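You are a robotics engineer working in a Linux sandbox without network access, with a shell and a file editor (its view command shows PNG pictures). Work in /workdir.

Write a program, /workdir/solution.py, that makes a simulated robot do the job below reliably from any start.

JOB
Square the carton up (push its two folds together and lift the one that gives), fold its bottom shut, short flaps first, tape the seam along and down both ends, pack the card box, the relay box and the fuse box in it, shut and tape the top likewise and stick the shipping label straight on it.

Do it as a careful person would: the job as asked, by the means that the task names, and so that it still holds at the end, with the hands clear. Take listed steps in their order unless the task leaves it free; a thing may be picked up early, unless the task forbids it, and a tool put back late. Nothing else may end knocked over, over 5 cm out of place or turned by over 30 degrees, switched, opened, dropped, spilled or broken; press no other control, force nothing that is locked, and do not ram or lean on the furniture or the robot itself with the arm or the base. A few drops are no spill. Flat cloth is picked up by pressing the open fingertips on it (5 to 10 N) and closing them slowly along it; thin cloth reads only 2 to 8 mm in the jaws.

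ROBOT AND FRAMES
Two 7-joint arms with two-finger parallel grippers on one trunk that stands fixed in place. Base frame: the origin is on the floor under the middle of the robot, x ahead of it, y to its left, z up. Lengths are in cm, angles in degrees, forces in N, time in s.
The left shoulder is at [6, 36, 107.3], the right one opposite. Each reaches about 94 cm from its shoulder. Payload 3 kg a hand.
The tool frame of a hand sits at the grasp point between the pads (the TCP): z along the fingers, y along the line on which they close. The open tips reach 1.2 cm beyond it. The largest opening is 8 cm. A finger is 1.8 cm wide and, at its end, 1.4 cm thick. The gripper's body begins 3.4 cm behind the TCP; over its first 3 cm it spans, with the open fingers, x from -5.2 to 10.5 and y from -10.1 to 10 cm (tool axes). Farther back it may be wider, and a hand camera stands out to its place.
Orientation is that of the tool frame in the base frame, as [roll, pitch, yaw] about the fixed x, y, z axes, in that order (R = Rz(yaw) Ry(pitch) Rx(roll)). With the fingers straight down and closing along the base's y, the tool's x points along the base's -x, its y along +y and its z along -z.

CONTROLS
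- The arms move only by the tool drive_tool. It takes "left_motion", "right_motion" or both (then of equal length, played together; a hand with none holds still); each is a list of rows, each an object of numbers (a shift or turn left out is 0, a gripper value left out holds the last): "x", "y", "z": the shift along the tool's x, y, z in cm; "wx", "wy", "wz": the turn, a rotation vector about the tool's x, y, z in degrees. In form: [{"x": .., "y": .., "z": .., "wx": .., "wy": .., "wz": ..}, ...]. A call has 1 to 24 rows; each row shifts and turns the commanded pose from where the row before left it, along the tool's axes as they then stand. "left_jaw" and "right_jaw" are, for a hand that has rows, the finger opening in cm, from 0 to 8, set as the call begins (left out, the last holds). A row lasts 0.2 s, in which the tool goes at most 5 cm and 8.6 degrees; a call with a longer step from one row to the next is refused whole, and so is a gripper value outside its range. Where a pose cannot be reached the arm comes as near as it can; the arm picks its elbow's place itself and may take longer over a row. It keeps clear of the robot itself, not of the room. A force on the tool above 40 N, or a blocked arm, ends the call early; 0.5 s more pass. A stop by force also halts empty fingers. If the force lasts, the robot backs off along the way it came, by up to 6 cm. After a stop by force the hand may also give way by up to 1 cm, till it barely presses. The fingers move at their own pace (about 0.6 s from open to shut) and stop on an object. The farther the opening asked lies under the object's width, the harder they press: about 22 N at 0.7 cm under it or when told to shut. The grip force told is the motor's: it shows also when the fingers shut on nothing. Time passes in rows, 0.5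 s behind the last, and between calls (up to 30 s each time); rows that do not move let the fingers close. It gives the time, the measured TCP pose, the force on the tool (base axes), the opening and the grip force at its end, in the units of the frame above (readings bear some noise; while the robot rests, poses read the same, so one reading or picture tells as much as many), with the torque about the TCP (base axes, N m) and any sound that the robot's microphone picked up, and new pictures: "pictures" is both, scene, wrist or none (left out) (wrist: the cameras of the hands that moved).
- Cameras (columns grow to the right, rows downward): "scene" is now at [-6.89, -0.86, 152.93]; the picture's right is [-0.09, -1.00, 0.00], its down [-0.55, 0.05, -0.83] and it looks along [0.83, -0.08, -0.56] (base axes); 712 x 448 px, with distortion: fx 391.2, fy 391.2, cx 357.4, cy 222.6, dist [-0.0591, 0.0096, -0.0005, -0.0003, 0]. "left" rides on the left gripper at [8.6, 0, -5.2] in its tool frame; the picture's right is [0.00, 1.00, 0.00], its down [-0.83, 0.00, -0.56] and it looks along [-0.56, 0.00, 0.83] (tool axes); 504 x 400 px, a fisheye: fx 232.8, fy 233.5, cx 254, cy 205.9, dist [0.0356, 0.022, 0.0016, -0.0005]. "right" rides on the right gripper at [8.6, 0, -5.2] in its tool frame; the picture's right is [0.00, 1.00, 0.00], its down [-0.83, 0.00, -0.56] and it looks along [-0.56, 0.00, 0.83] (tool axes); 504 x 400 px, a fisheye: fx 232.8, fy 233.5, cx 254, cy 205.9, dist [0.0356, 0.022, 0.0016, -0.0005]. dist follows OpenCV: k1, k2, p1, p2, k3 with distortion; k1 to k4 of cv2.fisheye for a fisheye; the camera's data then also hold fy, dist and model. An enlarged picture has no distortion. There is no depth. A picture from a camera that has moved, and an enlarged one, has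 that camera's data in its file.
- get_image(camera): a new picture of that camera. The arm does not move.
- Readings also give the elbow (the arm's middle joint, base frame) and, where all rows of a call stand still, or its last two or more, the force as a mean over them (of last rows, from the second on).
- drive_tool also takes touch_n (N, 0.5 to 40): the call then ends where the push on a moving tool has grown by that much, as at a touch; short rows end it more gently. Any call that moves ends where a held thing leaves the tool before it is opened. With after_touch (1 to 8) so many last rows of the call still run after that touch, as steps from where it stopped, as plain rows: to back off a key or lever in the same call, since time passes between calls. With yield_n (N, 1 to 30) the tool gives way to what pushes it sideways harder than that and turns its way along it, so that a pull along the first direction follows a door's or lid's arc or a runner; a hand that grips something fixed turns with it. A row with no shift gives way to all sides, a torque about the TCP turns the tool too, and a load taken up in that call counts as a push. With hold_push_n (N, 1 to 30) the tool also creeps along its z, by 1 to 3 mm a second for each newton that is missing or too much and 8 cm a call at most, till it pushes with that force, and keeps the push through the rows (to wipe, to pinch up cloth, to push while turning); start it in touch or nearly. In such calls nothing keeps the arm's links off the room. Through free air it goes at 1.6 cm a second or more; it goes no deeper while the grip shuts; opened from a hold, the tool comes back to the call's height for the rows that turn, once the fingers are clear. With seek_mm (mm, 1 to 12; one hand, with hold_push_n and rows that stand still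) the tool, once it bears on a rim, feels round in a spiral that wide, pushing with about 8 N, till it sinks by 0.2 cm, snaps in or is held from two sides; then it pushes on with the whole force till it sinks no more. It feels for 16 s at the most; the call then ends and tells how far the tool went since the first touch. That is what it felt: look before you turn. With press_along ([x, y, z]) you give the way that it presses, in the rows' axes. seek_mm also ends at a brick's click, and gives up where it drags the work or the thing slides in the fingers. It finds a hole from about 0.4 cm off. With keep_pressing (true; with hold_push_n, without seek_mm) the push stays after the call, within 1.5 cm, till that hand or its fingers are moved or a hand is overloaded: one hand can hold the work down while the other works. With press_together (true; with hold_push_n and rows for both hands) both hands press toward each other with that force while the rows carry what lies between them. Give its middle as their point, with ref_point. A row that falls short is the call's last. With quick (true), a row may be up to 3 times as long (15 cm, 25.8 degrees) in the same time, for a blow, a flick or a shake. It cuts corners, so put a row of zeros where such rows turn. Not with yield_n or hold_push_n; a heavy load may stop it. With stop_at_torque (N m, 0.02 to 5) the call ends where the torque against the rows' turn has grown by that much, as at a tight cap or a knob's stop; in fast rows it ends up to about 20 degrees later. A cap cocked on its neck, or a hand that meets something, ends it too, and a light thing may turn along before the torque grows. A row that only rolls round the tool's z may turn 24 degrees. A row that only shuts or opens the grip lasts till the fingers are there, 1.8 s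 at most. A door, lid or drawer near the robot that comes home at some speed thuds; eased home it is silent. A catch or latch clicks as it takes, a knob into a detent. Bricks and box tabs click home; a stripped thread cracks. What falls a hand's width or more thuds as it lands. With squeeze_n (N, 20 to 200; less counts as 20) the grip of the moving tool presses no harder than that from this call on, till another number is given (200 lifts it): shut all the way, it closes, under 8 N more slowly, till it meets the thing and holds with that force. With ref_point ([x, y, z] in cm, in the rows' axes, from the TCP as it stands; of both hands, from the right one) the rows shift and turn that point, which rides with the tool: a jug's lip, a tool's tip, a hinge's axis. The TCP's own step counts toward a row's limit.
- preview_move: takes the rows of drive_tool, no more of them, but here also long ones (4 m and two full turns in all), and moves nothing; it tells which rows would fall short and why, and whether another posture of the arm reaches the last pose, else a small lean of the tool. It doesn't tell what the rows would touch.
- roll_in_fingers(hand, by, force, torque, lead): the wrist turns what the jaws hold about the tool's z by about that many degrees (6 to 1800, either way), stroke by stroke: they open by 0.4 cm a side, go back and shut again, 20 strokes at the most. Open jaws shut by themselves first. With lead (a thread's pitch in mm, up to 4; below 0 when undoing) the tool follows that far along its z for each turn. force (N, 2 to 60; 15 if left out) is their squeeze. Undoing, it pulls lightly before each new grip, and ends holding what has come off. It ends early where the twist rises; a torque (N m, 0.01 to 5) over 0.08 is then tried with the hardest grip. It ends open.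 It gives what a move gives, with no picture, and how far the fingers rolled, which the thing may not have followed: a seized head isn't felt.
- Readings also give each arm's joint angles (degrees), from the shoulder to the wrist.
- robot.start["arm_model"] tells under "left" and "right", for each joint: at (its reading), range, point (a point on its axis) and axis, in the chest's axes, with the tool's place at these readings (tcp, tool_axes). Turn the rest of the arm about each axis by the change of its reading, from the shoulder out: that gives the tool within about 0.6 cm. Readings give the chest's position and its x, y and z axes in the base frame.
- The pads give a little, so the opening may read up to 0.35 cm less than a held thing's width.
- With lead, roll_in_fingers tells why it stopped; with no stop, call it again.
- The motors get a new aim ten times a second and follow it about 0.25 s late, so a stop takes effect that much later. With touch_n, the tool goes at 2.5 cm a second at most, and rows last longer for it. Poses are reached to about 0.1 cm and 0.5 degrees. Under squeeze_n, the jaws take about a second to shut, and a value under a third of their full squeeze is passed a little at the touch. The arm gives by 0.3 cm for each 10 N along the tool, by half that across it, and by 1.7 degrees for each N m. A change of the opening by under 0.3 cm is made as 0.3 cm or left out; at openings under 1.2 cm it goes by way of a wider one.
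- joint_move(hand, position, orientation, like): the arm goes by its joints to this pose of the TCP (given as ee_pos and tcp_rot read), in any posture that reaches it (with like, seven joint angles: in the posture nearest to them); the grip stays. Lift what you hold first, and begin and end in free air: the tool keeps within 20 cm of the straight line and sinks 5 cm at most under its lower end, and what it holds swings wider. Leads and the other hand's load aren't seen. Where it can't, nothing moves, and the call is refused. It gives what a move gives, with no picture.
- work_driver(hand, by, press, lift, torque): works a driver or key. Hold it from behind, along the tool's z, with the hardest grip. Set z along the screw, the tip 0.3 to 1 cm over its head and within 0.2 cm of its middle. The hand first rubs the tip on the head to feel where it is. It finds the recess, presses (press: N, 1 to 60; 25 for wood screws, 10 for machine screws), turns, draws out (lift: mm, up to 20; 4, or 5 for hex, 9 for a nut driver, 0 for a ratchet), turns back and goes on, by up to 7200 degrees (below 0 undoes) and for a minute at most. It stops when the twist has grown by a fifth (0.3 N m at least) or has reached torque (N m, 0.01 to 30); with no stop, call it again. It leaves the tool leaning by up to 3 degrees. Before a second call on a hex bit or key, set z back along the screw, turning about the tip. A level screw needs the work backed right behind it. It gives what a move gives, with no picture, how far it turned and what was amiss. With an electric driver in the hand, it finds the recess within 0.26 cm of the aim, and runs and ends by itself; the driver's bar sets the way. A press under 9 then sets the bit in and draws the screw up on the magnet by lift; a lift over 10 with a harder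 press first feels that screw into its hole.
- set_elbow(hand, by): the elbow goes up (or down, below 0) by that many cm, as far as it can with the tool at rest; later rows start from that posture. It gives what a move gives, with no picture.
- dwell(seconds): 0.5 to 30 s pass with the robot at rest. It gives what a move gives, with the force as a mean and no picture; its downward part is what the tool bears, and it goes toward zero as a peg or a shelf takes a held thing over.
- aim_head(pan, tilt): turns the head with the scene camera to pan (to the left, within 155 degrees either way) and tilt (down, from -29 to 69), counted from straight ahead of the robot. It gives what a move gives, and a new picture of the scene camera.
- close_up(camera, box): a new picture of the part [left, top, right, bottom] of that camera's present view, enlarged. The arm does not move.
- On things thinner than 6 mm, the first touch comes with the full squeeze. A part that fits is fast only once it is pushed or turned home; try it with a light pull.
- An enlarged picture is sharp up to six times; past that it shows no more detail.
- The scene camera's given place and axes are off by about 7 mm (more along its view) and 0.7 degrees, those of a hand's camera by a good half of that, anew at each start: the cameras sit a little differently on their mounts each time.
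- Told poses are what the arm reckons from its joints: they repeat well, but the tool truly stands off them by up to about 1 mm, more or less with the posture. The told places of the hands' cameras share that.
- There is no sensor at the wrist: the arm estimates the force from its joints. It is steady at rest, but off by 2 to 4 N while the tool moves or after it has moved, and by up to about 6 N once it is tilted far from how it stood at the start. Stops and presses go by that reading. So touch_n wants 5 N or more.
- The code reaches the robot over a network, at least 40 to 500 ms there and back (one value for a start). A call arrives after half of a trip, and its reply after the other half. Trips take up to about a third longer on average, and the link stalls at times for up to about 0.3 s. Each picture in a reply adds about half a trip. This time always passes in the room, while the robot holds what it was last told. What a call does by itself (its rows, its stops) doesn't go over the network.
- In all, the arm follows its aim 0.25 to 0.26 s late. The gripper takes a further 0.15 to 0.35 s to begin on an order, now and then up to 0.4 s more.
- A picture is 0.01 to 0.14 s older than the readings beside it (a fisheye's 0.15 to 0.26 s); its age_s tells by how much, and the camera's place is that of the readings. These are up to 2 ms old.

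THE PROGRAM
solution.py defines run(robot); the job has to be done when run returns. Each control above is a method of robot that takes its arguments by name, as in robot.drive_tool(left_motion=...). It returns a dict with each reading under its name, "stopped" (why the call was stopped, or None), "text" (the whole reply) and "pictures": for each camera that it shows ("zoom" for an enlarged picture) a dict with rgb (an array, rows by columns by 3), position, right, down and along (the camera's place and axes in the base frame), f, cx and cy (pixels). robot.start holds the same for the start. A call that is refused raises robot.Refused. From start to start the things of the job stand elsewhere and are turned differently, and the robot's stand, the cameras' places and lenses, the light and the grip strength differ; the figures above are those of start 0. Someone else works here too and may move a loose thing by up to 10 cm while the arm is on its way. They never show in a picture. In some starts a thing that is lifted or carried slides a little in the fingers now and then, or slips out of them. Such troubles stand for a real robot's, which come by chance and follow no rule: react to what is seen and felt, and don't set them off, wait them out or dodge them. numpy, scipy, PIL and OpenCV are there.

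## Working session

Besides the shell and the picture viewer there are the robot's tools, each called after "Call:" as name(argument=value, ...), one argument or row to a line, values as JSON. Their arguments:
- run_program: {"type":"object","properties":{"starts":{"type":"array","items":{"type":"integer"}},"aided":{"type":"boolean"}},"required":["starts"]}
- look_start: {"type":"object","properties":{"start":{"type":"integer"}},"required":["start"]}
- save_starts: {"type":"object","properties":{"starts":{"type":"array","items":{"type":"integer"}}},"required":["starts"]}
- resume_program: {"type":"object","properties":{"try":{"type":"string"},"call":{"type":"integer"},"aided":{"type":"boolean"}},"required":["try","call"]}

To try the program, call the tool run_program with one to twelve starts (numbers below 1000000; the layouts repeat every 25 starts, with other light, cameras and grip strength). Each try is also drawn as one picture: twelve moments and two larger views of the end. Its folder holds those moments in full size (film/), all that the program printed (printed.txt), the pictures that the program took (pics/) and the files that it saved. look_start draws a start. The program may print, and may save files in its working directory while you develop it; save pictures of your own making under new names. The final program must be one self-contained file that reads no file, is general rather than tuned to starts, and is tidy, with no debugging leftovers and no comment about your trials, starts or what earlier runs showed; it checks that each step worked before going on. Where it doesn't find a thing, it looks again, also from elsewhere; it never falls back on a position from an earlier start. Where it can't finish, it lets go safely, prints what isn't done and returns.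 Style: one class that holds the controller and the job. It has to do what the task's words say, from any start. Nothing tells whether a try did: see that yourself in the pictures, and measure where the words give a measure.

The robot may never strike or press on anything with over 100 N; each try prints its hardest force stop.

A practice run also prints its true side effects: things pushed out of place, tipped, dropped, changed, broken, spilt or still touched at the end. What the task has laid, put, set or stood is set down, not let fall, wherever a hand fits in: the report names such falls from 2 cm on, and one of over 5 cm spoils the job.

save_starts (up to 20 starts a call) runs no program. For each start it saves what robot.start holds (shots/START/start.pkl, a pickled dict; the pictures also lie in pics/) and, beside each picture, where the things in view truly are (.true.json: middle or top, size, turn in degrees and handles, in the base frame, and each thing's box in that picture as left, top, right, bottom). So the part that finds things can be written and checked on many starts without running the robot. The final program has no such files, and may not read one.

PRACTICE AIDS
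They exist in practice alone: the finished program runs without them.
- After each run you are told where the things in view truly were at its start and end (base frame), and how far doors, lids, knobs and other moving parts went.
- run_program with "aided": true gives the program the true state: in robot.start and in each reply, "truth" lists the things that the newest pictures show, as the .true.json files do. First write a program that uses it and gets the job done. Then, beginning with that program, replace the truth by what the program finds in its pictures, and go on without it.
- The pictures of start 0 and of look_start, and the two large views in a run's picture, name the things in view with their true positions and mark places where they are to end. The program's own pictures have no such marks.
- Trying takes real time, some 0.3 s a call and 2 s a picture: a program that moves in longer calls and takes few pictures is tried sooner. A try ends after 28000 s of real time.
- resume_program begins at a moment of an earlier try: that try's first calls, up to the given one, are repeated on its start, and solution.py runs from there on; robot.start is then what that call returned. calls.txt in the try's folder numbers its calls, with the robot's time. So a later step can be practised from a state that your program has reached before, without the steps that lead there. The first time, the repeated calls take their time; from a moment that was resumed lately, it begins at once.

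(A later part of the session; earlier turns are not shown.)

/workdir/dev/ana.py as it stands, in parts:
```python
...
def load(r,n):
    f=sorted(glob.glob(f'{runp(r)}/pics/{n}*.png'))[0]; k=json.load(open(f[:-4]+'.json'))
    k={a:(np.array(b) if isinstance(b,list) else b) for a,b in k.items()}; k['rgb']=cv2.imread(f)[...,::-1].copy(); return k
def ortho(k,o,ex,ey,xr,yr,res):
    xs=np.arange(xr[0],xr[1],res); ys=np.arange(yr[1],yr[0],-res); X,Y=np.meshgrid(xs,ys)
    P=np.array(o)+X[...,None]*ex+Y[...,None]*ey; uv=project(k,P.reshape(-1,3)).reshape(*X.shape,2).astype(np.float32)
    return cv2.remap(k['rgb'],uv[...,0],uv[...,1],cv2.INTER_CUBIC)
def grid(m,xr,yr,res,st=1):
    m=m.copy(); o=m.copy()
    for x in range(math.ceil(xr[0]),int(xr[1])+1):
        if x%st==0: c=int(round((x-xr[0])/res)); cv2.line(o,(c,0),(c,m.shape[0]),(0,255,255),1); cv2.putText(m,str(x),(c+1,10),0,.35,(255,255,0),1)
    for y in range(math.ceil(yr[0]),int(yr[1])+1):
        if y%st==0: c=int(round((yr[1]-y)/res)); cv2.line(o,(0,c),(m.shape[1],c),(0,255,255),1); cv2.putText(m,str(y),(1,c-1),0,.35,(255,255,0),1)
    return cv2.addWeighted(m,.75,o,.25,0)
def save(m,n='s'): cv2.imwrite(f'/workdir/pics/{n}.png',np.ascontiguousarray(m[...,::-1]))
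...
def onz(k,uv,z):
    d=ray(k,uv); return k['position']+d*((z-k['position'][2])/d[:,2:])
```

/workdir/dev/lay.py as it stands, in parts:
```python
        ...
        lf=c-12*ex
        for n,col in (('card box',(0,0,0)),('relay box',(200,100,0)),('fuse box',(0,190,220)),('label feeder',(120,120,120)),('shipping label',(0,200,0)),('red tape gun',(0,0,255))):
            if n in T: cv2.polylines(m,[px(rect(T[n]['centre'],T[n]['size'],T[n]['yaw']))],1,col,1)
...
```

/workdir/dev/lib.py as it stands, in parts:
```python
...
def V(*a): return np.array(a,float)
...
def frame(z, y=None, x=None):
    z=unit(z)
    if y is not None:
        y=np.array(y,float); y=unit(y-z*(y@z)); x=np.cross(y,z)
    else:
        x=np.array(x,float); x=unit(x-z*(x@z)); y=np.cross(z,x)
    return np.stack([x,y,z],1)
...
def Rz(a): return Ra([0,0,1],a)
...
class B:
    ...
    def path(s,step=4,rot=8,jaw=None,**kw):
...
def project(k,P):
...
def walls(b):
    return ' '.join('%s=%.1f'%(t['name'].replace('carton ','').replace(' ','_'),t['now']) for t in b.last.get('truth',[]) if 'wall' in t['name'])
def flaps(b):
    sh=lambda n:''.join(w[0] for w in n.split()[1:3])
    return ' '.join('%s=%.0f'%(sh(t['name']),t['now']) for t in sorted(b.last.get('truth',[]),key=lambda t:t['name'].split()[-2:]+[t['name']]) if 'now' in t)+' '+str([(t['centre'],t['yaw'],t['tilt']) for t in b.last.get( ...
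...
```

```bash
cd /workdir; cat > dev/sv.py <<'E'
import sys; sys.path.insert(0,'/workdir/dev')
from ana import *
import pickle
STARTS=[0,1,4,6,7,8,9,13,14,16,17,22,19]
def survey(s):
    f=glob.glob(f'/workdir/runs/04[34]_start{s}/survey.pkl')[0]; D,T=pickle.load(open(f,'rb'))
    for k in D.values():
        k['rgb']=cv2.imdecode(k['rgb'],1)
    return D,T
E
python3 - <<'E'
import sys; sys.path.insert(0,'dev')
from sv import *
ims=[]
for s in STARTS[:12]:
    D,T=survey(s)
    m=ortho(D['head'],V(0,0,74),V(0,-1,0),V(1,0,0),(-50,100),(44,110),.32)
    m=grid(m,(-50,100),(44,110),.32,10); cv2.putText(m,str(s),(25,34),0,.7,(255,0,0),2); ims.append(m)
    g=T.get('red tape gun'); print(s,g and (g['centre'],g['yaw'],g['size']),np.round(D['head']['position'],1),D['head']['f'],D['left0']['f'],D['left0']['rgb'].shape,D['head']['rgb'].shape, len(D))
save(np.vstack([np.hstack(ims[i*3:i*3+3]) for i in range(4)]))
print({a:b for a,b in D['left0'].items() if a!='rgb'})
E
```

```text
0 ([86.2, -62.0, 76.9], 0.0, [30.7, 12.5, 5.8]) [ -7.7  -2.2 151.6] 391.2 232.8 (400, 504, 3) (448, 712, 3) 10
1 ([75.7, -65.6, 76.9], 10.0, [30.7, 12.5, 5.8]) [ -7.7  -2.2 151.6] 315.5 232.8 (400, 504, 3) (448, 712, 3) 10
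4 ([80.8, -56.4, 76.9], 0.0, [30.7, 12.5, 5.8]) [ -7.7  -2.2 151.6] 370.5 232.8 (400, 504, 3) (448, 712, 3) 10
6 ([85.0, -61.6, 76.9], -13.0, [30.7, 12.5, 5.8]) [ -7.7  -2.2 151.6] 322.3 232.8 (400, 504, 3) (448, 712, 3) 10
7 ([78.3, -54.3, 76.9], 32.0, [30.7, 12.5, 5.8]) [ -7.7  -2.2 151.6] 306.2 232.8 (400, 504, 3) (448, 712, 3) 10
8 None [ -7.7  -2.2 151.6] 302.9 232.8 (400, 504, 3) (448, 712, 3) 10
9 ([75.7, -70.6, 76.9], 10.0, [30.7, 12.5, 5.8]) [ -7.7  -2.2 151.6] 381.0 232.8 (400, 504, 3) (448, 712, 3) 10
13 ([75.6, -65.8, 76.9], 2.0, [30.7, 12.5, 5.8]) [ -7.7  -2.2 151.6] 392.1 232.8 (400, 504, 3) (448, 712, 3) 10
14 ([85.8, -62.2, 76.9], 24.0, [30.7, 12.5, 5.8]) [ -7.7  -2.2 151.6] 296.9 232.8 (400, 504, 3) (448, 712, 3) 10
16 ([86.5, -65.6, 76.9], 24.0, [30.7, 12.5, 5.8]) [ -7.7  -2.2 151.6] 316.9 232.8 (400, 504, 3) (448, 712, 3) 10
17 ([88.0, -67.1, 76.9], 19.0, [30.7, 12.5, 5.8]) [ -7.7  -2.2 151.6] 393.2 232.8 (400, 504, 3) (448, 712, 3) 10
22 ([77.1, -62.4, 76.9], 5.0, [30.7, 12.5, 5.8]) [ -7.7  -2.2 151.6] 298.9 232.8 (400, 504, 3) (448, 712, 3) 10
{'position': array([ 57.39,   0.03, 111.3 ]), 'right': array([-0.,  1., -0.]), 'down': array([0.83, 0.  , 0.56]), 'along': array([ 0.56,  0.  , -0.83]), 'f': 232.8, 'cx': 254.0, 'cy': 205.9, 'fy': 233.5, 'dist': array([ 0.04,  0.02,  0.  , -0.  ]), 'model': 'fisheye', 'age_s': 0.234}
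```

View /workdir/pics/s.png

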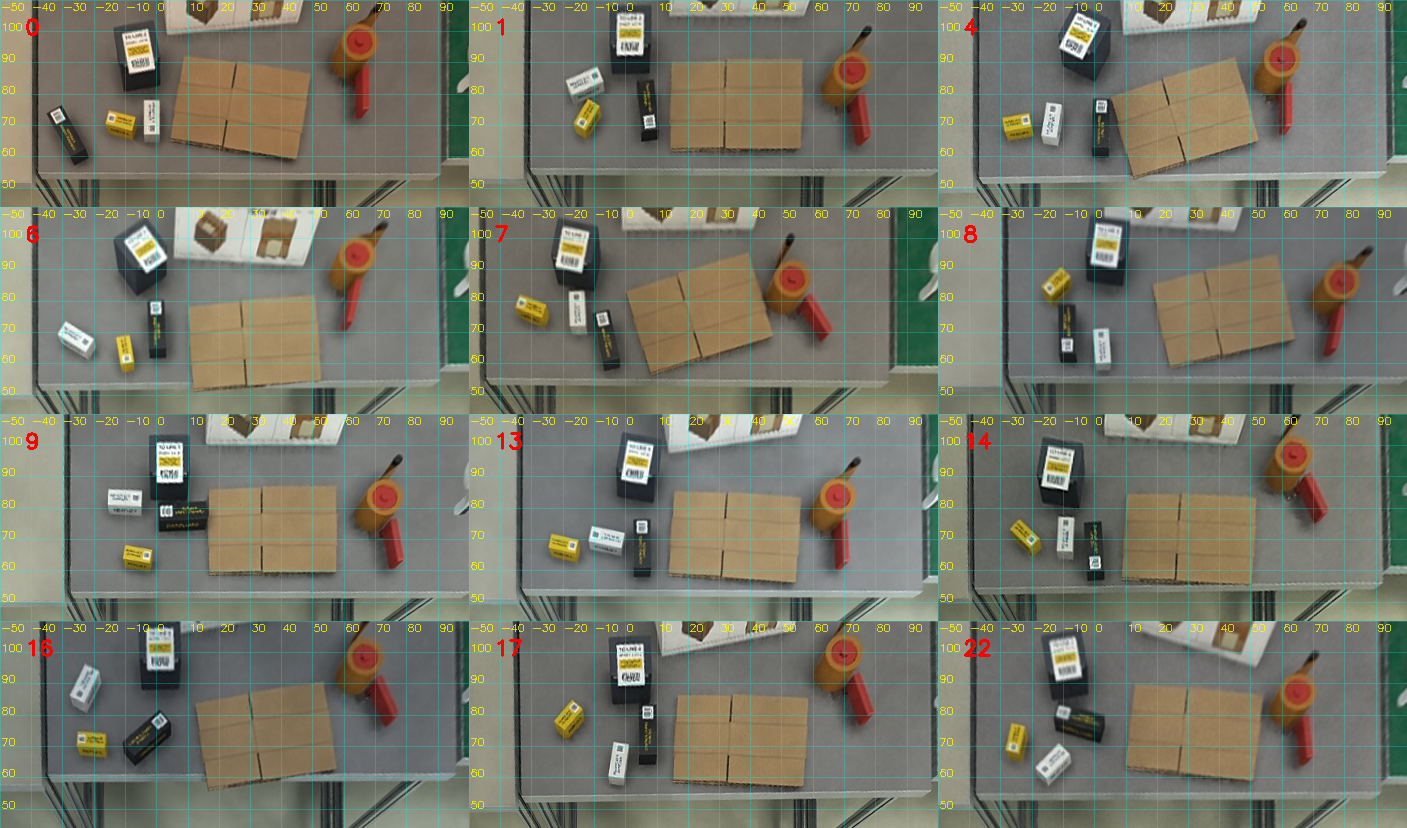

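```bash
cd /workdir
python3 - <<'E'
import sys; sys.path.insert(0,'dev')
from sv import *
def col(k,P):
    uv=project(k,P); H,W=k['rgb'].shape[:2]; ok=(uv[:,0]>0)&(uv[:,0]<W-1)&(uv[:,1]>0)&(uv[:,1]<(262 if k.get('model')=='fisheye' else H-1))
    if ok.sum()<3: return None
    uv=np.int32(uv[ok].round()); return np.median(k['rgb'][uv[:,1],uv[:,0]].astype(float),0)
def loc(t,pts,z): return np.array([V(*t['centre'][:2],z)+Rz(t['yaw'])@V(a,b,0) for a,b in pts])
g=lambda a,b,c=(0,0):[(c[0]+x,c[1]+y) for x in np.linspace(-a,a,7) for y in np.linspace(-b,b,7)]
out={}
for s in STARTS:
    D,T=survey(s); o='%2d'%s
    for n in ('head','left0','left2','right0','right2'):
        k=D[n]; tb=col(k,np.array([(x,y,74) for x in range(58,96,2) for y in range(-78,28,2)])); o+=' %s'%np.int32(tb)
        if n=='head' and s in(16,6): continue
        for nm,t,pts,z in (('carton',T['carton inside'],g(8,3),75),('card',T['card box'],g(5,1.5),77.6),('relay',T['relay box'],g(3.5,1.5),76.8),('fuse',T['fuse box'],g(3,1),77.2),('label',T['shipping label'],g(3,5),81.5),('handle',T.get('red tape gun'),g(4,.3,(-9,-1.7)),78),('hub',T.get('red tape gun'),g(1.5,1.5,(3.45,.85)),79.5),('roll',T.get('red tape gun'),[(3.45+4.6*math.cos(a),.85+4.6*math.sin(a)) for a in range(20)],79.3)):
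            if t is None: continue
            t=dict(t); t.setdefault('centre',t.get('top')); c=col(k,loc(t,pts,z))
            if c is not None: r,gg,b=c/tb; out.setdefault(nm,[]).append([(r+gg+b)/3,(r-b)/(r+b),(r-gg)/(r+gg)])
        if n=='head':
            for nm,p in (('floor',(40,-20,74)),('ltable',(65,52,74))):
                r,gg,b=col(k,[V(*p)+V(i,j,0) for i in range(3) for j in range(3)])/tb; out.setdefault(nm,[]).append([(r+gg+b)/3,(r-b)/(r+b),(r-gg)/(r+gg)])
    print(o)
for n,v in out.items(): print(n,*[np.percentile(np.array(v)[:,i],[3,25,50,75,97]) for i in range(3)])
E
```

```text
 0 [119 107  83] [93 94 74] [95 96 77] [109 103  84] [104  97  75]
 1 [111 107  84] [109 109  86] [108 108  85] [120 120  98] [137 135 108]
 4 [129 122 104] [116 109  91] [121 113  91] [120 113  97] [125 120 101]
 6 [129 129 112] [132 122  94] [127 118  93] [132 125 103] [149 139 114]
 7 [121 112  86] [117 111  84] [111 103  78] [124 116  84] [114 104  76]
 8 [108 109  94] [116 118  99] [103 105  88] [109 105  85] [103 100  81]
 9 [122 122 103] [95 91 75] [111 105  86] [89 90 77] [86 87 74]
13 [126 127 109] [92 93 81] [101 103  87] [111 109  92] [105 105  86]
14 [119 114  88] [107 104  80] [108 102  76] [99 94 72] [103  93  72]
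16 [100 100  88] [88 87 74] [92 91 76] [89 89 75] [94 94 77]
17 [115 113  94] [94 90 70] [99 93 69] [108 107  85] [99 99 77]
22 [114 111  95] [114 113  93] [114 113  91] [133 125 101] [113 106  83]
19 [84 92 81] [75 75 65] [91 92 79] [101 102  86] [93 95 79]
carton [0.98 1.05 1.08 1.11 1.14] [0.11 0.13 0.14 0.16 0.17] [0.06 0.07 0.08 0.09 0.09]
card [0.41 0.57 0.69 1.   1.35] [-0.11 -0.07 -0.02  0.05  0.14] [-0.03 -0.02  0.    0.01  0.04]
relay [1.67 1.87 1.97 2.03 2.16] [-0.16 -0.13 -0.11 -0.1  -0.09] [-0.05 -0.03 -0.02 -0.02 -0.01]
fuse [1.03 1.18 1.26 1.41 1.7 ] [0.04 0.25 0.36 0.46 0.59] [0.01 0.03 0.04 0.05 0.06]
label [1.49 1.69 1.85 2.02 2.2 ] [-0.14 -0.1  -0.08 -0.04  0.02] [-0.04 -0.02 -0.01  0.01  0.04]
handle [0.47 0.7  0.86 1.04 1.18] [0.06 0.23 0.31 0.39 0.5 ] [0.14 0.31 0.38 0.44 0.51]
hub [0.71 0.78 0.84 0.93 1.11] [nan nan nan nan nan] [nan nan nan nan nan]
roll [0.75 0.89 0.95 1.05 1.15] [0.14 0.28 0.35 0.43 0.48] [0.11 0.15 0.18 0.19 0.29]
floor [1.14 1.16 1.2  1.28 1.36] [-0.05 -0.04 -0.04 -0.01 -0.  ] [-0.03 -0.03 -0.02 -0.01 -0.01]
ltable [1.24 1.29 1.36 1.42 1.51] [-0.07 -0.06 -0.04 -0.03 -0.03] [-0.03 -0.01 -0.    0.    0.  ]<stdin>:18: RuntimeWarning: invalid value encountered in scalar divide
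```

```bash
cd /workdir; python3 - <<'E'
import sys; sys.path.insert(0,'dev')
from sv import *
def col(k,P,table=False):
    uv=project(k,P); H,W=k['rgb'].shape[:2]; ok=(uv[:,0]>0)&(uv[:,0]<W-1)&(uv[:,1]>0)&(uv[:,1]<(262 if k.get('model')=='fisheye' else H-1))
    if ok.sum()<3: return None
    uv=np.int32(uv[ok].round()); c=cv2.blur(k['rgb'],(3,3))[uv[:,1],uv[:,0]].astype(float)+.5
    if table:
        c=c[(abs(c[:,0]-c[:,2])<.16*(c[:,0]+c[:,2]))&(c.sum(1)>130)]; m=np.median(c,0)
        return m,np.percentile(c.sum(1)/m.sum(),[15,85])
    return np.median(c,0)
def loc(t,pts,z): return np.array([V(*t['centre'][:2],z)+Rz(t['yaw'])@V(a,b,0) for a,b in pts])
g=lambda a,b,c=(0,0):[(c[0]+x,c[1]+y) for x in np.linspace(-a,a,7) for y in np.linspace(-b,b,7)]
out={}
for s in STARTS:
    D,T=survey(s); o='%2d'%s
    for n in ('head','zc','left0','left2','right0','right2'):
        k=D[n]; tb,sp=col(k,np.array([(x,y,74) for x in range(58,96,2) for y in range(-78,28,2)]),True); o+=' %s'%np.int32(tb)
        if n=='head': o+=str(sp)
        if n in('head','zc') and s in(16,6): continue
        for nm,t,pts,z in (('carton',T['carton inside'],g(8,3),75),('card',T['card box'],g(5,1.5),77.6),('relay',T['relay box'],g(3.5,1.5),76.8),('fuse',T['fuse box'],g(3,1),77.2),('label',T['shipping label'],g(3,5),81.5),('feeder',T['shipping label'],g(.3,2,(4.9,4)),81.5),('handle',T.get('red tape gun'),g(4,.3,(-9,-1.7)),78),('hub',T.get('red tape gun'),g(1.5,1.5,(3.45,.85)),79.5),('roll',T.get('red tape gun'),[(3.45+4.6*math.cos(a),.85+4.6*math.sin(a)) for a in range(20)],79.3)):
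            if t is None or n=='head': continue
            t=dict(t); t.setdefault('centre',t.get('top')); c=col(k,loc(t,pts,z))
            if c is not None: r,gg,b=c/tb; out.setdefault(nm,[]).append([(r+gg+b)/3,(r-b)/(r+b),(r-gg)/(r+gg)])
        if n=='head':
            for nm,p in (('floor',(40,-20,74)),('ltable',(65,52,74))):
                r,gg,b=col(k,[V(*p)+V(i,j,0) for i in range(3) for j in range(3)])/tb; out.setdefault(nm,[]).append([(r+gg+b)/3,(r-b)/(r+b),(r-gg)/(r+gg)])
    print(o)
for n,v in out.items(): print(n,*[np.percentile(np.array(v)[:,i],[3,25,50,75,97]) for i in range(3)])
E
```

```text
 0 [115 105  94][0.84 1.05] [128 116 104] [89 91 88] [91 93 91] [105 101  93] [101  96  89]
 1 [107 105  99][0.82 1.06] [113 112 105] [104 105 100] [102 103  98] [114 117 113] [130 133 128]
 4 [116 116 115][0.8  1.17] [130 130 128] [103 100  98] [109 107 103] [113 111 111] [120 118 118]
 6 [125 126 121][0.84 1.07] [135 136 131] [125 117 108] [121 114 105] [127 122 114] [143 137 128]
 7 [115 111 102][0.78 1.07] [134 129 118] [107 106  99] [100 100  92] [116 112  98] [107 104  91]
 8 [105 106 106][0.79 1.06] [115 116 116] [112 115 113] [ 99 101  99] [105 103  99] [99 97 93]
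 9 [119 120 117][0.82 1.05] [127 128 125] [88 86 84] [103 101  97] [85 88 87] [83 85 84]
13 [117 121 121][0.78 1.13] [132 135 135] [83 86 87] [93 95 97] [102 104 104] [101 103 103]
14 [107 109 100][0.77 1.17] [126 127 118] [92 96 90] [95 98 93] [94 93 85] [94 93 85]
16 [92 95 96][0.8  1.14] [104 107 108] [79 81 81] [83 84 85] [85 86 86] [89 90 91]
17 [109 109 104][0.79 1.11] [123 122 117] [88 86 80] [85 83 77] [103 103 100] [96 97 94]
22 [109 108 105][0.85 1.09] [127 126 123] [107 108 104] [105 105 102] [127 121 115] [107 102  98]
19 [82 91 92][0.82 1.07] [87 98 95] [72 74 74] [87 89 89] [ 95  99 100] [88 93 94]
floor [1.11 1.13 1.15 1.28 1.38] [0.04 0.05 0.06 0.07 0.07] [-0.02 -0.01 -0.01 -0.    0.  ]
ltable [1.24 1.27 1.33 1.38 1.46] [0.04 0.04 0.05 0.05 0.05] [-0.    0.    0.    0.01  0.01]
carton [0.98 1.03 1.08 1.11 1.19] [0.22 0.23 0.24 0.24 0.25] [0.08 0.09 0.09 0.1  0.1 ]
relay [1.62 1.78 1.87 1.94 2.08] [-0.04 -0.02 -0.02 -0.01 -0.  ] [-0.02 -0.02 -0.01 -0.01 -0.  ]
label [1.54 1.65 1.77 1.94 2.11] [-0.02 -0.    0.02  0.04  0.13] [-0.01 -0.01  0.    0.02  0.05]
feeder [0.51 0.58 0.61 0.65 0.96] [-0.12 -0.11 -0.1  -0.09 -0.05] [-0.06 -0.05 -0.05 -0.04 -0.02]
handle [0.47 0.7  0.87 1.02 1.19] [0.08 0.33 0.4  0.47 0.55] [0.07 0.33 0.39 0.45 0.51]
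hub [0.72 0.78 0.83 0.93 1.1 ] [0.26 0.4  0.47 0.52 0.55] [0.27 0.37 0.45 0.49 0.51]
roll [0.78 0.88 0.93 1.02 1.15] [0.23 0.35 0.45 0.51 0.56] [0.13 0.16 0.19 0.2  0.29]
card [0.43 0.57 0.74 1.   1.33] [-0.04  0.03  0.1   0.18  0.27] [-0.03 -0.    0.02  0.03  0.05]
fuse [1.1  1.21 1.29 1.45 1.72] [0.13 0.31 0.43 0.52 0.63] [0.02 0.04 0.06 0.06 0.07]
```

```bash
cd /workdir; mkdir -p src; cat > src/a_head.py <<'E'
"""Erects, packs, tapes and labels a carton with two arms.

Lengths are in cm, angles in degrees and forces in N, all in the robot's base frame.
Every thing is modelled as a set of cuboids. The same models serve to find the things
by their outlines in the pictures and to keep the hands clear of them.
"""
import itertools
import math

import cv2
import numpy as np
from scipy.optimize import least_squares
from scipy.spatial.transform import Rotation

LEFT, RIGHT = 'left', 'right'
HANDS = (LEFT, RIGHT)
SIDE = {LEFT: 1, RIGHT: -1}
TABLE = 74.0
UP = np.array([0.0, 0.0, 1.0])
DOWN = np.diag([-1.0, 1.0, -1.0])       # tool axes: fingers down, camera toward the robot

# The carton: half its inner length, width and wall height, its board and its flaps.
HALF_L, HALF_W, HALF_H, BOARD, FLAP = 12.0, 8.5, 5.05, 0.35, 8.6
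BOXES = {'card box': (15.0, 5.4, 3.6), 'relay box': (10.5, 4.8, 2.8), 'fuse box': (8.5, 4.2, 3.2)}
LABEL, FEEDER = (11.4, 7.6), (11.8, 12.0, 7.5)

# The tape gun, in its own axes: from the handle to the roller, toward the roll, and up.
GUN_Z = TABLE + 2.9
ROLL, ROLLER, HANDLE = np.array([3.45, 0.85, 0]), np.array([14.15, -5.05, 0]), np.array([-5.0, -1.7, 0.2])


E
cat > src/b_geo.py <<'E'
# ---------------------------------------------------------------- geometry

def vec(*values):
    return np.array(values, float)


def unit(v):
    return v / np.linalg.norm(v, axis=-1, keepdims=True)


def sin(angle):
    return math.sin(math.radians(angle))


def cos(angle):
    return math.cos(math.radians(angle))


def rx(a):
    return np.array([[1, 0, 0], [0, cos(a), -sin(a)], [0, sin(a), cos(a)]])


def ry(a):
    return np.array([[cos(a), 0, sin(a)], [0, 1, 0], [-sin(a), 0, cos(a)]])


def rz(a):
    return np.array([[cos(a), -sin(a), 0], [sin(a), cos(a), 0], [0, 0, 1]])


def wrap(angle, period=360):
    return (angle + period / 2) % period - period / 2


def turn_between(a, b):
    """Rotation vector, in degrees and in a's axes, that turns axes a into axes b."""
    return Rotation.from_matrix(a.T @ b).as_rotvec(degrees=True)


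def turned(axes, turn):
    return axes @ Rotation.from_rotvec(turn, degrees=True).as_matrix()


def cuboid(centre, half, axes=np.eye(3)):
    """A cuboid as the 3 x 4 map of the cube from -1 to 1."""
    return np.column_stack([axes * half, centre])


def disc(centre, radius, half_height, slabs=8):
    half = (radius * cos(90 / slabs), radius * sin(90 / slabs), half_height)
    return [cuboid(centre, half, rz(180 * i / slabs)) for i in range(slabs)]


def placed(parts, position, axes):
    parts = axes @ np.array(parts)
    parts[:, :, 3] += position
    return parts


def on_table(parts, pose, z=TABLE):
    return placed(parts, vec(pose[0], pose[1], z), rz(pose[2]))


def distance(parts, points):
    """Each point's distance from the nearest of the cuboids."""
    half = np.linalg.norm(parts[:, :, :3], axis=1)[:, None]
    local = (points[None] - parts[:, None, :, 3]) @ parts[:, :, :3] / half
    return np.linalg.norm(np.maximum(abs(local) - half, 0), axis=2).min(0)


def pierced(parts, eye, points):
    """Whether the line of sight to each point passes through one of the cuboids."""
    hit = np.zeros(len(points), bool)
    for part in parts:
        inverse = np.linalg.inv(part[:, :3])
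        start, way = inverse @ (eye - part[:, 3]), (points - eye) @ inverse.T + 1e-12
        a, b = (-1 - start) / way, (1 - start) / way
        hit |= np.maximum(np.minimum(a, b).max(1), 0) < np.maximum(a, b).min(1)
    return hit


def edge_points(parts, spacing):
    """Points along all edges: their cuboid's number, their place on the cube and their edge's axis."""
    number, place, axis = [], [], []
    for i, part in enumerate(parts):
        for k in range(3):
            count = int(2 * np.linalg.norm(part[:, k]) / spacing + 0.5)
            along = (2 * np.arange(count) + 1) / max(count, 1) - 1
            for a, b in itertools.product((-1, 1), repeat=2):
                place.append(np.roll(np.column_stack([along, along * 0 + a, along * 0 + b]), k, 1))
                number += [i] * count
                axis += [k] * count
    place = np.vstack(place)
    return np.array(number), np.column_stack([place, np.ones(len(place))]), np.array(axis)


def points_of(parts, number, place):
    return np.einsum('nij,nj->ni', parts[number], place)


# ---------------------------------------------------------------- models

def carton_parts(corner=90.0, upper=(0, 0, 0, 0), lower=(0, 0, 0, 0)):
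    """Walls and flaps round the middle of a carton whose length lies along x.

    corner is the angle between its walls. The flaps are listed right, far, left, near;
    their angles count inward from straight.
    """
    along, across = vec(HALF_L, 0, 0), HALF_W * vec(cos(corner), sin(corner), 0)
    parts = []
    for i, (middle, half) in enumerate(((-across, along), (along, across), (across, -along), (-along, -across))):
        width = np.linalg.norm(half)
        axes = rz(math.degrees(math.atan2(half[1], half[0])))
        middle = middle - axes[:, 1] * BOARD / 2
        hinge = HALF_H - BOARD * (i % 2)
        parts.append(cuboid(middle, (width, BOARD / 2, hinge), axes))
        for way, angle in ((1, upper[i]), (-1, lower[i])):
            flap = axes @ rx(-way * angle)
            centre = middle + way * (hinge * UP + FLAP / 2 * flap[:, 2])
            parts.append(cuboid(centre, (width - BOARD, BOARD / 2, FLAP / 2), flap))
    return np.array(parts)


def lying_carton(pose):
    """The carton on its side. pose: x, y and yaw of the wall that it lies on, and the walls' angle."""
    corner = pose[3] if len(pose) > 3 else 2.0
    middle = vec(0, -HALF_W * cos(corner), BOARD + HALF_W * sin(corner))
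    return on_table(placed(carton_parts(corner), middle, rz(-90) @ rx(90)), pose)


def box_parts(name, pose):
    size = vec(*BOXES[name])
    return on_table([cuboid(size[2] / 2 * UP, size / 2)], pose)


def sheet_parts(size, pose, z):
    return on_table([cuboid(0 * UP, (size[0] / 2, size[1] / 2, 0.02))], pose, z)


def feeder_parts(label_pose):
    size = vec(*FEEDER)
    return on_table([cuboid((2.6, 0, size[2] / 2), size / 2)], label_pose)


def red_gun_parts():
    return [cuboid((-9.2, -1.7, 0), (6.15, 1.1, 1.5))] + disc(ROLL + 2.5 * UP, 3.7, 0.05)


def gun_parts():
    return [cuboid((-9.2, -1.7, 0), (6.15, 1.1, 1.5)), cuboid(ROLLER, (1.2, 1.2, 2.9))] + disc(ROLL, 5.4, 2.6, 4)


E
cat > src/c_vis.py <<'E'
# ---------------------------------------------------------------- vision

def ramp(x, low, high):
    return np.clip((x - low) / (high - low), 0, 1)


def likeness(rgb, colour):
    """How much each pixel has the named colour, from 0 to 1. The table's grey is (1, 1, 1) in rgb."""
    r, g, b = np.moveaxis(rgb, -1, 0)
    light, warm, red = (r + g + b) / 3, (r - b) / (r + b + 0.15), (r - g) / (r + g + 0.15)
    if colour == 'brown':
        return ramp(warm, 0.02, 0.21)
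    if colour == 'black':
        return ramp(np.minimum(g, b), 1.0, 0.4) * ramp(red, 0.08, 0.04) * ramp(light, 1.1, 0.9)
    if colour == 'white':
        return ramp(light, 1.0, 1.8)
    if colour == 'yellow':
        return ramp(warm - 2.2 * np.maximum(red, 0), 0.02, 0.3)
    if colour == 'orange':
        return ramp(red, 0.02, 0.17)
    return ramp(red - 0.4 * np.maximum(warm, 0), 0.02, 0.2)


def eye_of(view, mounts):
    """The camera's place and axes, corrected by what is known of its mounting error."""
    error = mounts[view['camera']]
    return view['position'] + view['axes'] @ error[:3], turned(view['axes'], error[3:])


def pixels(view, mounts, points):
    eye, axes = eye_of(view, mounts)
    x, y, z = np.moveaxis((points - eye) @ axes, -1, 0)
    k = view.get('dist')
    if view.get('model') == 'fisheye':
        r = np.hypot(x, y) + 1e-9
        t = np.arctan2(r, z)
        gain = t * (1 + k[0] * t ** 2 + k[1] * t ** 4 + k[2] * t ** 6 + k[3] * t ** 8) / r
        a, b = x * gain, y * gain
    else:
        a, b = x / np.maximum(z, 1e-3), y / np.maximum(z, 1e-3)
        if k is not None:
            r2 = np.minimum(a * a + b * b, 3)
            gain = 1 + k[0] * r2 + k[1] * r2 ** 2 + k[4] * r2 ** 3
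            a, b = (a * gain + 2 * k[2] * a * b + k[3] * (r2 + 2 * a * a),
                    b * gain + 2 * k[3] * a * b + k[2] * (r2 + 2 * b * b))
    return view['f'] * a + view['cx'], view.get('fy', view['f']) * b + view['cy']


def colours_at(view, mounts, points):
    """The picture's colours at a two-dimensional array of points; NaN where it doesn't show them."""
    u, v = (np.float32(np.clip(c, -9, 9999)) for c in pixels(view, mounts, points))
    return cv2.remap(view['image'], u, v, cv2.INTER_LINEAR, borderValue=(np.nan,) * 3)


def floor_plan(x_range, y_range, step, z=TABLE):
    x, y = np.meshgrid(np.arange(*x_range, step), np.arange(*y_range, step), indexing='ij')
    return np.dstack([x, y, x * 0 + z])


def table_grey(view, mounts, cast=None):
    """The table's colour in a picture; cast is that colour in an earlier one of the same camera."""
    rgb = colours_at(view, mounts, floor_plan((57, 97), (-80, 28), 0.7)).reshape(-1, 3)
    rgb = rgb[rgb.sum(1) > 120]
    grey, slack = (np.ones(3), 0.16) if cast is None else (cast, 0.07)
    for _ in range(4):
        r, g, b = (rgb / grey).T
        near = abs(r - b) < slack * (r + b)
        if slack < 0.1:
            near &= abs(np.log(g + 1e-3)) < 0.45
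        if near.sum() < 30:
            break
        grey, slack = np.median(rgb[near], 0), 0.07
    return grey


def search(view, mounts, model, colour, zone, yaws, hidden=()):
    """Roughly, the place (x, y, yaw) within zone where the model's outline best holds the colour."""
    eye, step, rim = eye_of(view, mounts)[0], 0.4, 3
    pose, score = vec(np.mean(zone[0]), np.mean(zone[1]), 0), -1
    cube = np.array([(*corner, 1) for corner in itertools.product((-1, 1), repeat=3)]).T
    for _ in range(3):
        shadows = []
        for yaw in yaws:
            rays = np.moveaxis(model(vec(pose[0], pose[1], yaw)) @ cube, 1, 2) - eye
            shadows.append((eye + rays * (TABLE - eye[2]) / rays[..., 2:])[..., :2] - pose[:2])
        low = np.min(shadows, (0, 1, 2)) - (rim + 1) * step
        size = np.int32((np.max(shadows, (0, 1, 2)) - low) / step) + rim + 2
        plan = floor_plan(*[(zone[i][0] + low[i], zone[i][1] + low[i] + size[i] * step) for i in (0, 1)], step)
        seen = np.float32(np.nan_to_num(likeness(colours_at(view, mounts, plan), colour), nan=0.1))
        seen[pierced(hidden, eye, plan.reshape(-1, 3)).reshape(seen.shape)] = 0.1
        score = -1
        for yaw, shadow in zip(yaws, shadows):
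            inside = np.zeros(size, np.uint8)
            for corners in shadow:
                cv2.fillConvexPoly(inside, cv2.convexHull(np.int32((corners - low)[:, ::-1] / step * 16)), 1, shift=4)
            ring = cv2.dilate(inside, np.ones((3, 3), np.uint8), iterations=rim) - inside
            match = cv2.matchTemplate(seen, np.float32(inside / inside.sum() - ring / ring.sum()), cv2.TM_CCORR)
            if match.max() > score:
                i, j = np.unravel_index(match.argmax(), match.shape)
                score, pose = match.max(), vec(zone[0][0] + i * step, zone[1][0] + j * step, yaw)
    return pose, score


def outline(view, mounts, parts, colour, reach, hidden=()):
    """Looks for the colour's edge within reach of the parts' outline.

    Returns the outline's points where it is found (as cuboid number and place), the normals
    of the planes of sight through the edge in the camera's axes, and how many points were tried.
    """
    eye, axes = eye_of(view, mounts)
    number, place, axis = edge_points(parts, 0.5)
    points, tangent = points_of(parts, number, place), parts[number, :, axis]
    normal = unit(np.cross(tangent, points - eye))
    ahead, behind = (pierced(parts, eye, points + side * 0.01 * normal) for side in (1, -1))
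    normal[ahead] *= -1
    keep = (ahead != behind) & ~pierced(parts, eye, points + 0.8 * normal) & ~pierced(hidden, eye, points)
    number, place, points, tangent, normal = (a[keep] for a in (number, place, points, tangent, normal))
    if not keep.any():
        return number, place, normal, 0
    pixel = np.linalg.norm(points - eye, axis=1).mean() / view['f']
    step, flank = max(pixel / 2, reach / 16), 6
    count = int(reach / step) + 2
    offsets = step * (np.arange(2 * (count + flank)) - count - flank + 0.5)
    profile = likeness(colours_at(view, mounts, points[:, None] + normal[:, None] * offsets[:, None]), colour)
    shown = np.isfinite(profile).all(1)
    total = np.pad(np.cumsum(np.nan_to_num(profile), 1), ((0, 0), (1, 0)))
    drop = (2 * total[:, flank:-flank] - total[:, :-2 * flank] - total[:, 2 * flank:]) / flank
    best = drop.argmax(1)
    a, b, c = (drop[np.arange(len(best)), np.clip(best + i, 0, 2 * count)] for i in (-1, 0, 1))
    found = shown & (b > 0.3) & (best > 0) & (best < 2 * count)
    offset = step * (best - count + 0.5 * (a - c) / np.minimum(a - 2 * b + c, -1e-6))
    planes = unit(np.cross(tangent, points + normal * offset[:, None] - eye)) @ axes
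    return number[found], place[found], planes[found], shown.sum()


def refine(views, mounts, shapes, start, slack, reaches, hidden=()):
    """Fits numbers to the outlines in the views.

    shapes(numbers) gives a list of (parts, colour); mounts may be a function of the numbers too.
    slack is how far each number may be from its start. Returns the numbers and the share of the
    outline that agrees with the pictures.
    """
    mounts_of = mounts if callable(mounts) else lambda _: mounts
    start, slack = np.array(start, float), np.array(slack, float)
    numbers, share = start, 0.0
    for reach in reaches:
        edges = [(view, i, outline(view, mounts_of(numbers), parts, colour, reach, hidden))
                 for view in views for i, (parts, colour) in enumerate(shapes(numbers))]

        def misses(trial):
            models, rows = shapes(trial), []
            for view, i, (number, place, planes, _) in edges:
                eye, axes = eye_of(view, mounts_of(trial))
                rows.append(((points_of(models[i][0], number, place) - eye) @ axes * planes).sum(1))
            return np.concatenate(rows)

        def costs(trial):
            miss = misses(trial) / (0.25 * reach)
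            return np.concatenate([0.5 * np.sign(miss) * np.sqrt(np.log1p(miss ** 2)), (trial - start) / slack])

        numbers = least_squares(costs, numbers, x_scale=slack, max_nfev=12, ftol=1e-3).x
        share = (abs(misses(numbers)) < 0.25).sum() / max(sum(edge[2][3] for edge in edges), 30)
    return numbers, share


E
cat > dev/vt.py <<'E'
import sys; sys.path.insert(0,'/workdir/dev')
import sv,time,pickle,glob,json
exec(''.join(open('/workdir/src/'+f).read() for f in ('a_head.py','b_geo.py','c_vis.py')))
np.set_printoptions(precision=2,suppress=True,linewidth=200)
ZERO={c:np.zeros(6) for c in ('scene',LEFT,RIGHT)}
def mkview(k,cam,mounts=ZERO,cast=None,fingers=True):
    v=dict(k,camera=cam,axes=Rotation.from_matrix(np.column_stack([k['right'],k['down'],k['along']])).as_matrix())
    im=cv2.GaussianBlur(np.float32(k['rgb']),(0,0),.7)
    if k.get('model')=='fisheye':
        r,c=np.indices(im.shape[:2]); im[(np.hypot(c-k['cx'],r-k['cy'])>255)|((r>262)&fingers)]=np.nan
    v['image']=im; v['grey']=table_grey(v,mounts,cast); v['image']=im/np.float32(v['grey']); return v
def draw(v,mounts,shapes,scale=1):
    m=cv2.resize(v['rgb'],None,fx=scale,fy=scale,interpolation=cv2.INTER_CUBIC); eye=eye_of(v,mounts)[0]
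    for parts in shapes:
        n,p,ax=edge_points(parts,.5); P=points_of(parts,n,p); nr=unit(np.cross(parts[n,:,ax],P-eye)); k=pierced(parts,eye,P+.01*nr)!=pierced(parts,eye,P-.01*nr)
        for a,b in zip(*pixels(v,mounts,P[k])):
            if abs(a)<3000 and abs(b)<3000: cv2.circle(m,(int(((a+.5)*scale-.5)*8),int(((b+.5)*scale-.5)*8)),5,(0,255,0),-1,cv2.LINE_AA,3)
    return m
def sheet(ims,cols,w):
    ims=[cv2.resize(m,None,fx=w/m.shape[1],fy=w/m.shape[1],interpolation=cv2.INTER_AREA) for m in ims]; rows=[]
    for i in range(0,len(ims),cols):
        r=np.zeros((max(m.shape[0] for m in ims[i:i+cols]),w*cols,3),np.uint8)
        for j,m in enumerate(ims[i:i+cols]): r[:m.shape[0],j*w:j*w+m.shape[1]]=m[:,:w]
        rows.append(r)
    sv.save(np.vstack(rows))
def true_poses(T):
    o={n:vec(*T[n]['centre'][:2],T[n]['yaw']) for n in BOXES if n in T}
    if 'carton inside' in T: t=T['carton inside']; o['flat']=vec(*(vec(*t['top'])+4.45*rz(t['yaw'])[:,1])[:2],t['yaw']+90)
    if 'carton' in T: t=T['carton']; o['flat']=vec(*t['centre'][:2],t['yaw']+90)
    if 'shipping label' in T: t=T['shipping label']; o['label']=vec(*t['centre'][:2],t['yaw']+90)
    if 'red tape gun' in T: t=T['red tape gun']; o['gun']=vec(*t['centre'][:2],t['yaw'])
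    return o
LOOKS={'flat':(lying_carton,'brown',((58,86),(-42,-4)),range(-35,36,5)),
 'label':(lambda p:sheet_parts(LABEL,p,TABLE+7.5),'white',((72,100),(-16,26)),range(-50,51,10)),
 'gun':(lambda p:on_table(red_gun_parts(),p,GUN_Z),'red',((62,98),(-86,-42)),range(-50,61,10)),
 'card box':(lambda p:box_parts('card box',p),'black',((54,98),(-20,42)),range(0,180,10)),
 'relay box':(lambda p:sheet_parts(BOXES['relay box'],p,TABLE+2.8),'white',((54,98),(-20,42)),range(0,180,10)),
 'fuse box':(lambda p:box_parts('fuse box',p),'yellow',((54,98),(-20,42)),range(0,180,10))}
E
cat > dev/t1.py <<'E'
from vt import *
for s in sv.STARTS:
    D,T=sv.survey(s); tp=true_poses(T); t0=time.time()
    head=mkview(D['head'],'scene'); o='%2d'%s; hid=np.zeros((0,3,4))
    for n,(model,col,zone,yaws) in LOOKS.items():
        p,sc=search(head,ZERO,model,col,zone,yaws,hid)
        if n=='label': hid=feeder_parts(p)
        e=p-tp.get(n,p); e[2]=wrap(e[2],180); o+=' %s %s %.2f'%(n[:4],np.round(e,1),sc)
    print(o,'%.1fs'%(time.time()-t0))
E
cd dev; python3 t1.py
```

```text
 0 flat [ 0.   0.3 -1. ] 0.90 labe [ 0.   0.3 -1. ] 0.74 gun [0.2 0.4 0. ] 0.80 card [-2.  -1.1  1. ] 0.47 rela [-0.2  0.3  0. ] 0.81 fuse [0.  0.3 4. ] 0.77 0.2s
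 1 flat [ 1.8 -2.9  0. ] 0.77 labe [ 2.  -2.6  0. ] 0.75 gun [ 1.9 -3.2  0. ] 0.79 card [ 5.8 -2.4 43. ] 0.36 rela [ 1.6 -2.2 -3. ] 0.76 fuse [ 1.8 -2.2  1. ] 0.77 0.2s
 4 flat [-0.5 -0.3  0. ] 0.88 labe [-1.4 -0.4 -2. ] 0.68 gun [ 0.4 -0.8  0. ] 0.79 card [ -3.4  -1.1 -18. ] 0.39 rela [-1.4 -0.5 -1. ] 0.71 fuse [-1.3 -0.4  1. ] 0.78 0.2s
 6 flat [-0.9  0.9  2. ] 0.86 labe [-1.9  0.7  5. ] 0.69 gun [-0.6  2.   3. ] 0.73 card [-5.5 -0.1  8. ] 0.39 rela [-1.9  0.2  2. ] 0.74 fuse [-1.2  0.4  1. ] 0.71 0.2s
 7 flat [ 0.3  1.5 -2. ] 0.82 labe [0.6 1.5 1. ] 0.71 gun [ 0.1  1.9 -2. ] 0.77 card [-2.4  1.6 18. ] 0.38 rela [-0.1  1.5 -2. ] 0.72 fuse [0.9 1.8 1. ] 0.75 0.2s
 8 flat [ 1.3  0.1 -2. ] 0.86 labe [ 0.8 -0.2 -2. ] 0.74 gun [0. 0. 0.] 0.75 card [ 3.8 -1.8 29. ] 0.39 rela [ 0.7 -0.2 -4. ] 0.77 fuse [ 1.3 -0.4  6. ] 0.71 0.2s
 9 flat [-1.8  0.5  0. ] 0.91 labe [-2.  0.  0.] 0.69 gun [-1.7  1.   0. ] 0.80 card [-3.2 -0.3 18. ] 0.55 rela [-2.1 -0.3  3. ] 0.69 fuse [-1.7  0.1  0. ] 0.76 0.2s
13 flat [-1.3  0.8 -1. ] 0.91 labe [-1.4  0.3  0. ] 0.69 gun [-1.2  1.  -2. ] 0.76 card [-4.4  1.2 19. ] 0.38 rela [-1.1  0.6  2. ] 0.72 fuse [-0.9  0.4  3. ] 0.78 0.2s
14 flat [ 0.7  0.5 -1. ] 0.83 labe [0.3 0.8 0. ] 0.65 gun [1.4 1.  6. ] 0.72 card [  1.5   3.3 -33. ] 0.38 rela [-0.4  0.5  4. ] 0.66 fuse [0.1 0.9 5. ] 0.74 0.2s
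16 flat [1.5 1.  2. ] 0.79 labe [ 2.2  1.5 -1. ] 0.72 gun [1.9 1.6 6. ] 0.71 card [ -0.5   0.8 -20. ] 0.48 rela [ 1.6  2.2 -3. ] 0.70 fuse [1.3 1.7 5. ] 0.75 0.2s
17 flat [ 0.9  0.1 -1. ] 0.80 labe [ 0.2  0.7 -1. ] 0.70 gun [ 1.6 -0.1  1. ] 0.82 card [ -2.8   0.4 -30. ] 0.37 rela [-0.3  0.2  0. ] 0.76 fuse [0.  0.7 1. ] 0.79 0.2s
22 flat [-0.2  0.4  2. ] 0.84 labe [0.  0.5 0. ] 0.74 gun [0.5 0.8 5. ] 0.71 card [-1.5  0.  16. ] 0.50 rela [-0.3  0.1  5. ] 0.74 fuse [0.2 0.3 3. ] 0.73 0.2s
19 flat [0.3 0.4 1. ] 0.84 labe [0.2 0.3 0. ] 0.79 gun [ 0.6  0.6 -2. ] 0.76 card [-2.7  0.7 24. ] 0.38 rela [0.  0.4 0. ] 0.82 fuse [ 0.4  0.4 -4. ] 0.74 0.2s
```

```bash
cd /workdir; python3 - <<'E'
s=open('src/c_vis.py').read()
s=s.replace("""        return ramp(np.minimum(g, b), 1.0, 0.4) * ramp(red, 0.08, 0.04) * ramp(light, 1.1, 0.9)
""","""        return ramp(b, 0.95, 0.4) * ramp(red, 0.09, 0.06)
    if colour == 'black and white':
        return np.maximum(likeness(rgb, 'black'), ramp(light, 1.25, 1.6))
""")
open('src/c_vis.py','w').write(s)
E
cat > dev/t2.py <<'E'
from vt import *
CAMS=(LEFT,RIGHT,'scene'); SL=np.r_[[.25]*3,[.25]*3,[.25]*3,[.25]*3,.4,.4,.7,.6,.6,.6]
mo=lambda x:dict(zip(CAMS,np.reshape(x[:18],(3,6))))
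ORDER=['label','gun','fuse box','relay box','card box']
def calib(s,use=None,full=True):
    D,T=sv.survey(s); tp=true_poses(T); t0=time.time()
    head=mkview(D['head'],'scene'); Z={n:mkview(D[n],'scene',cast=head['grey']) for n in ('zl','zc','zr')}
    H={n:mkview(D[n],n[:-1]) for n in D if n[:-1] in HANDS and (use is None or n in use)}
    p,sc=search(H['right0'],ZERO,*LOOKS['flat'])
    x,sh=refine(list(H.values()),mo,lambda x:[(lying_carton(x[18:]),'brown')],np.r_[np.zeros(18),p],np.r_[SL,5,5,10],(2,.8,.4))
    m=mo(x); p=x[18:]; e=p-tp['flat']; o='%2d %.2f flat %s'%(s,sh,e)
    y,sh=refine([Z['zc']],lambda y:dict(m,scene=y),lambda y:[(lying_carton(p),'brown')],np.zeros(6),SL[12:],(6,3,1,.4)); m['scene']=y; o+=' head %.2f'%sh
    hid=np.zeros((0,3,4)); P={}
    for n in ORDER:
        model,col,zone,yaws=LOOKS[n]; v=Z['zr' if n=='gun' else 'zl']
        q,sc=search(v,m,model,'black and white' if col=='black' else col,zone,yaws,hid)
        q,sh=refine([v],m,lambda q:[(model(q),col)],q,(3,3,15),(1,.5,.3)); P[n]=q
        if n=='label': hid=feeder_parts(q)
        elif n in BOXES: hid=np.vstack([hid,box_parts(n,q)])
        e=q-tp.get(n,q); e[2]=wrap(e[2],180); o+=' %s %s %.1f/%.1f'%(n[:2],np.round(e,1),sc,sh)
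    print(o,'%.1fs'%(time.time()-t0))
    return m,p,P,Z,H,tp
if __name__=='__main__':
    out={s:calib(s) for s in sv.STARTS}
    pickle.dump({s:o[:3] for s,o in out.items()},open('/workdir/dev/cal.pkl','wb'))
    m,p,P,Z,H,tp=out[1]; print(m)
    sh=[lying_carton(p)]+[LOOKS[n][0](P[n]) for n in ORDER]+[feeder_parts(P['label'])]
    sheet([draw(v,m,sh) for v in (Z['zl'],Z['zc'],Z['zr'],H['right0'])],2,712)
E
cd dev; python3 t2.py
```

```text
 0 0.99 flat [-0.09 -0.01 -0.58] head 1.00 la [-0.1 -0.2 -0.6] 0.7/1.0 gu [-0.1  0.2  0.1] 0.9/0.8 fu [ 0.  -0.1 -0.6] 0.8/1.0 re [-0.1 -0.1 -0. ] 0.8/1.0 ca [ 0.  -0.2  0. ] 0.6/0.6 0.7s
 1 0.99 flat [-0.03 -0.08  0.07] head 1.00 la [-0.  -0.2  0.1] 0.7/1.0 gu [ 0.1  0.3 -0. ] 0.9/0.9 fu [ 0.  -0.3  1.2] 0.8/1.0 re [-0.1 -0.2  0.6] 0.7/1.0 ca [-0.1 -0.2 -0.3] 0.4/0.3 0.7s
 4 0.96 flat [-0.03 -0.1   0.44] head 1.00 la [ 0.  -0.1  0.6] 0.7/1.0 gu [ 0.1  0.1 -0.2] 0.9/0.8 fu [ 0.  -0.1  0.3] 0.8/1.0 re [-0.1 -0.2  0.2] 0.7/1.0 ca [-0.  -0.1  0.1] 0.4/0.4 0.8s
 6 0.97 flat [0.07 0.16 0.55] head 1.00 la [ 0.1  0.2 -0.1] 0.6/1.0 gu [0.4 0.4 0.4] 0.8/0.9 fu [-0.  -0.   0.2] 0.8/1.0 re [-0.2  0.  -0.3] 0.7/1.0 ca [-0.   0.  -0.1] 0.5/0.5 0.8s
 7 0.98 flat [-0.16 -0.02 -0.09] head 1.00 la [-0.1 -0.1  0.3] 0.7/1.0 gu [-0.1  0.3  0.5] 0.8/0.9 fu [-0.1 -0.1  0.3] 0.8/1.0 re [-0.2 -0.1 -0.1] 0.8/1.0 ca [-0.1 -0.   0.1] 0.5/0.4 0.8s
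 8 1.00 flat [-0.17 -0.09  0.16] head 1.00 la [-0.1 -0.2  0.1] 0.7/1.0 gu [0. 0. 0.] 0.8/0.8 fu [-0.1 -0.2  0.4] 0.8/1.0 re [-0.2 -0.1 -0.5] 0.8/1.0 ca [-0.2 -0.2 -0.2] 0.5/0.6 0.7s
 9 0.97 flat [ 0.06  0.08 -0.  ] head 1.00 la [ 0.1 -0.   0.1] 0.7/1.0 gu [ 0.1  0.4 -0.2] 0.9/0.9 fu [ 0.  -0.1 -0.1] 0.8/1.0 re [-0.  -0.   0.4] 0.7/1.0 ca [-0.5 -0.2  4.6] 0.6/0.5 0.7s
13 0.99 flat [-0.01  0.09  0.17] head 0.99 la [-0.  -0.   0.1] 0.7/1.0 gu [ 0.2  0.3 -0.3] 0.8/0.8 fu [-0.  -0.1  0.2] 0.8/1.0 re [-0.1  0.   0.2] 0.7/1.0 ca [-0. -0. -0.] 0.4/0.4 0.8s
14 0.99 flat [0.01 0.06 0.02] head 0.99 la [ 0.1 -0.1 -0.2] 0.7/1.0 gu [0.  0.3 0.1] 0.8/0.9 fu [ 0.2 -0.1  0.2] 0.8/1.0 re [-0.1 -0.2  0.4] 0.7/1.0 ca [-0.  -0.1 -0.3] 0.5/0.4 0.8s
16 0.99 flat [-0.03  0.02  0.11] head 1.00 la [ 0.2  0.  -0.3] 0.7/1.0 gu [-0.1  0.4  0.7] 0.8/0.9 fu [0.2 0.2 0.1] 0.8/1.0 re [0.2 0.2 0. ] 0.7/1.0 ca [-0.   0.   0.4] 0.6/0.7 0.8s
17 1.00 flat [-0.05  0.04  0.2 ] head 1.00 la [-0.1  0.   0.6] 0.7/1.0 gu [-0.1  0.4  0.4] 0.9/0.9 fu [-0.1 -0.1 -0.4] 0.8/1.0 re [-0.2 -0.1  0.8] 0.7/1.0 ca [-0.2 -0.1 -0.2] 0.4/0.4 0.7s
22 0.99 flat [-0.01 -0.05 -0.25] head 1.00 la [ 0.2 -0.2 -0.5] 0.7/1.0 gu [-0.1  0.3 -0.3] 0.8/0.7 fu [ 0.3 -0.1  0.7] 0.8/1.0 re [ 0.1 -0.1  0.3] 0.7/1.0 ca [ 0.  -0.1 -1. ] 0.6/0.6 0.8s
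19 0.97 flat [0.14 0.1  0.48] head 0.97 la [-0.  -0.1 -0.3] 0.7/1.0 gu [0.3 0.4 0.6] 0.8/0.9 fu [ 0.  -0.1 -0.3] 0.8/1.0 re [-0.  -0.1  0.1] 0.8/1.0 ca [0.  0.  0.7] 0.4/0.3 0.8s
{'left': array([ 0.04,  0.07, -0.24,  0.11,  0.05, -0.28]), 'right': array([-0.01, -0.  , -0.77, -0.05,  0.  ,  0.09]), 'scene': array([-0.27,  0.19, -0.17, -0.62, -0.94, -0.13])}
```

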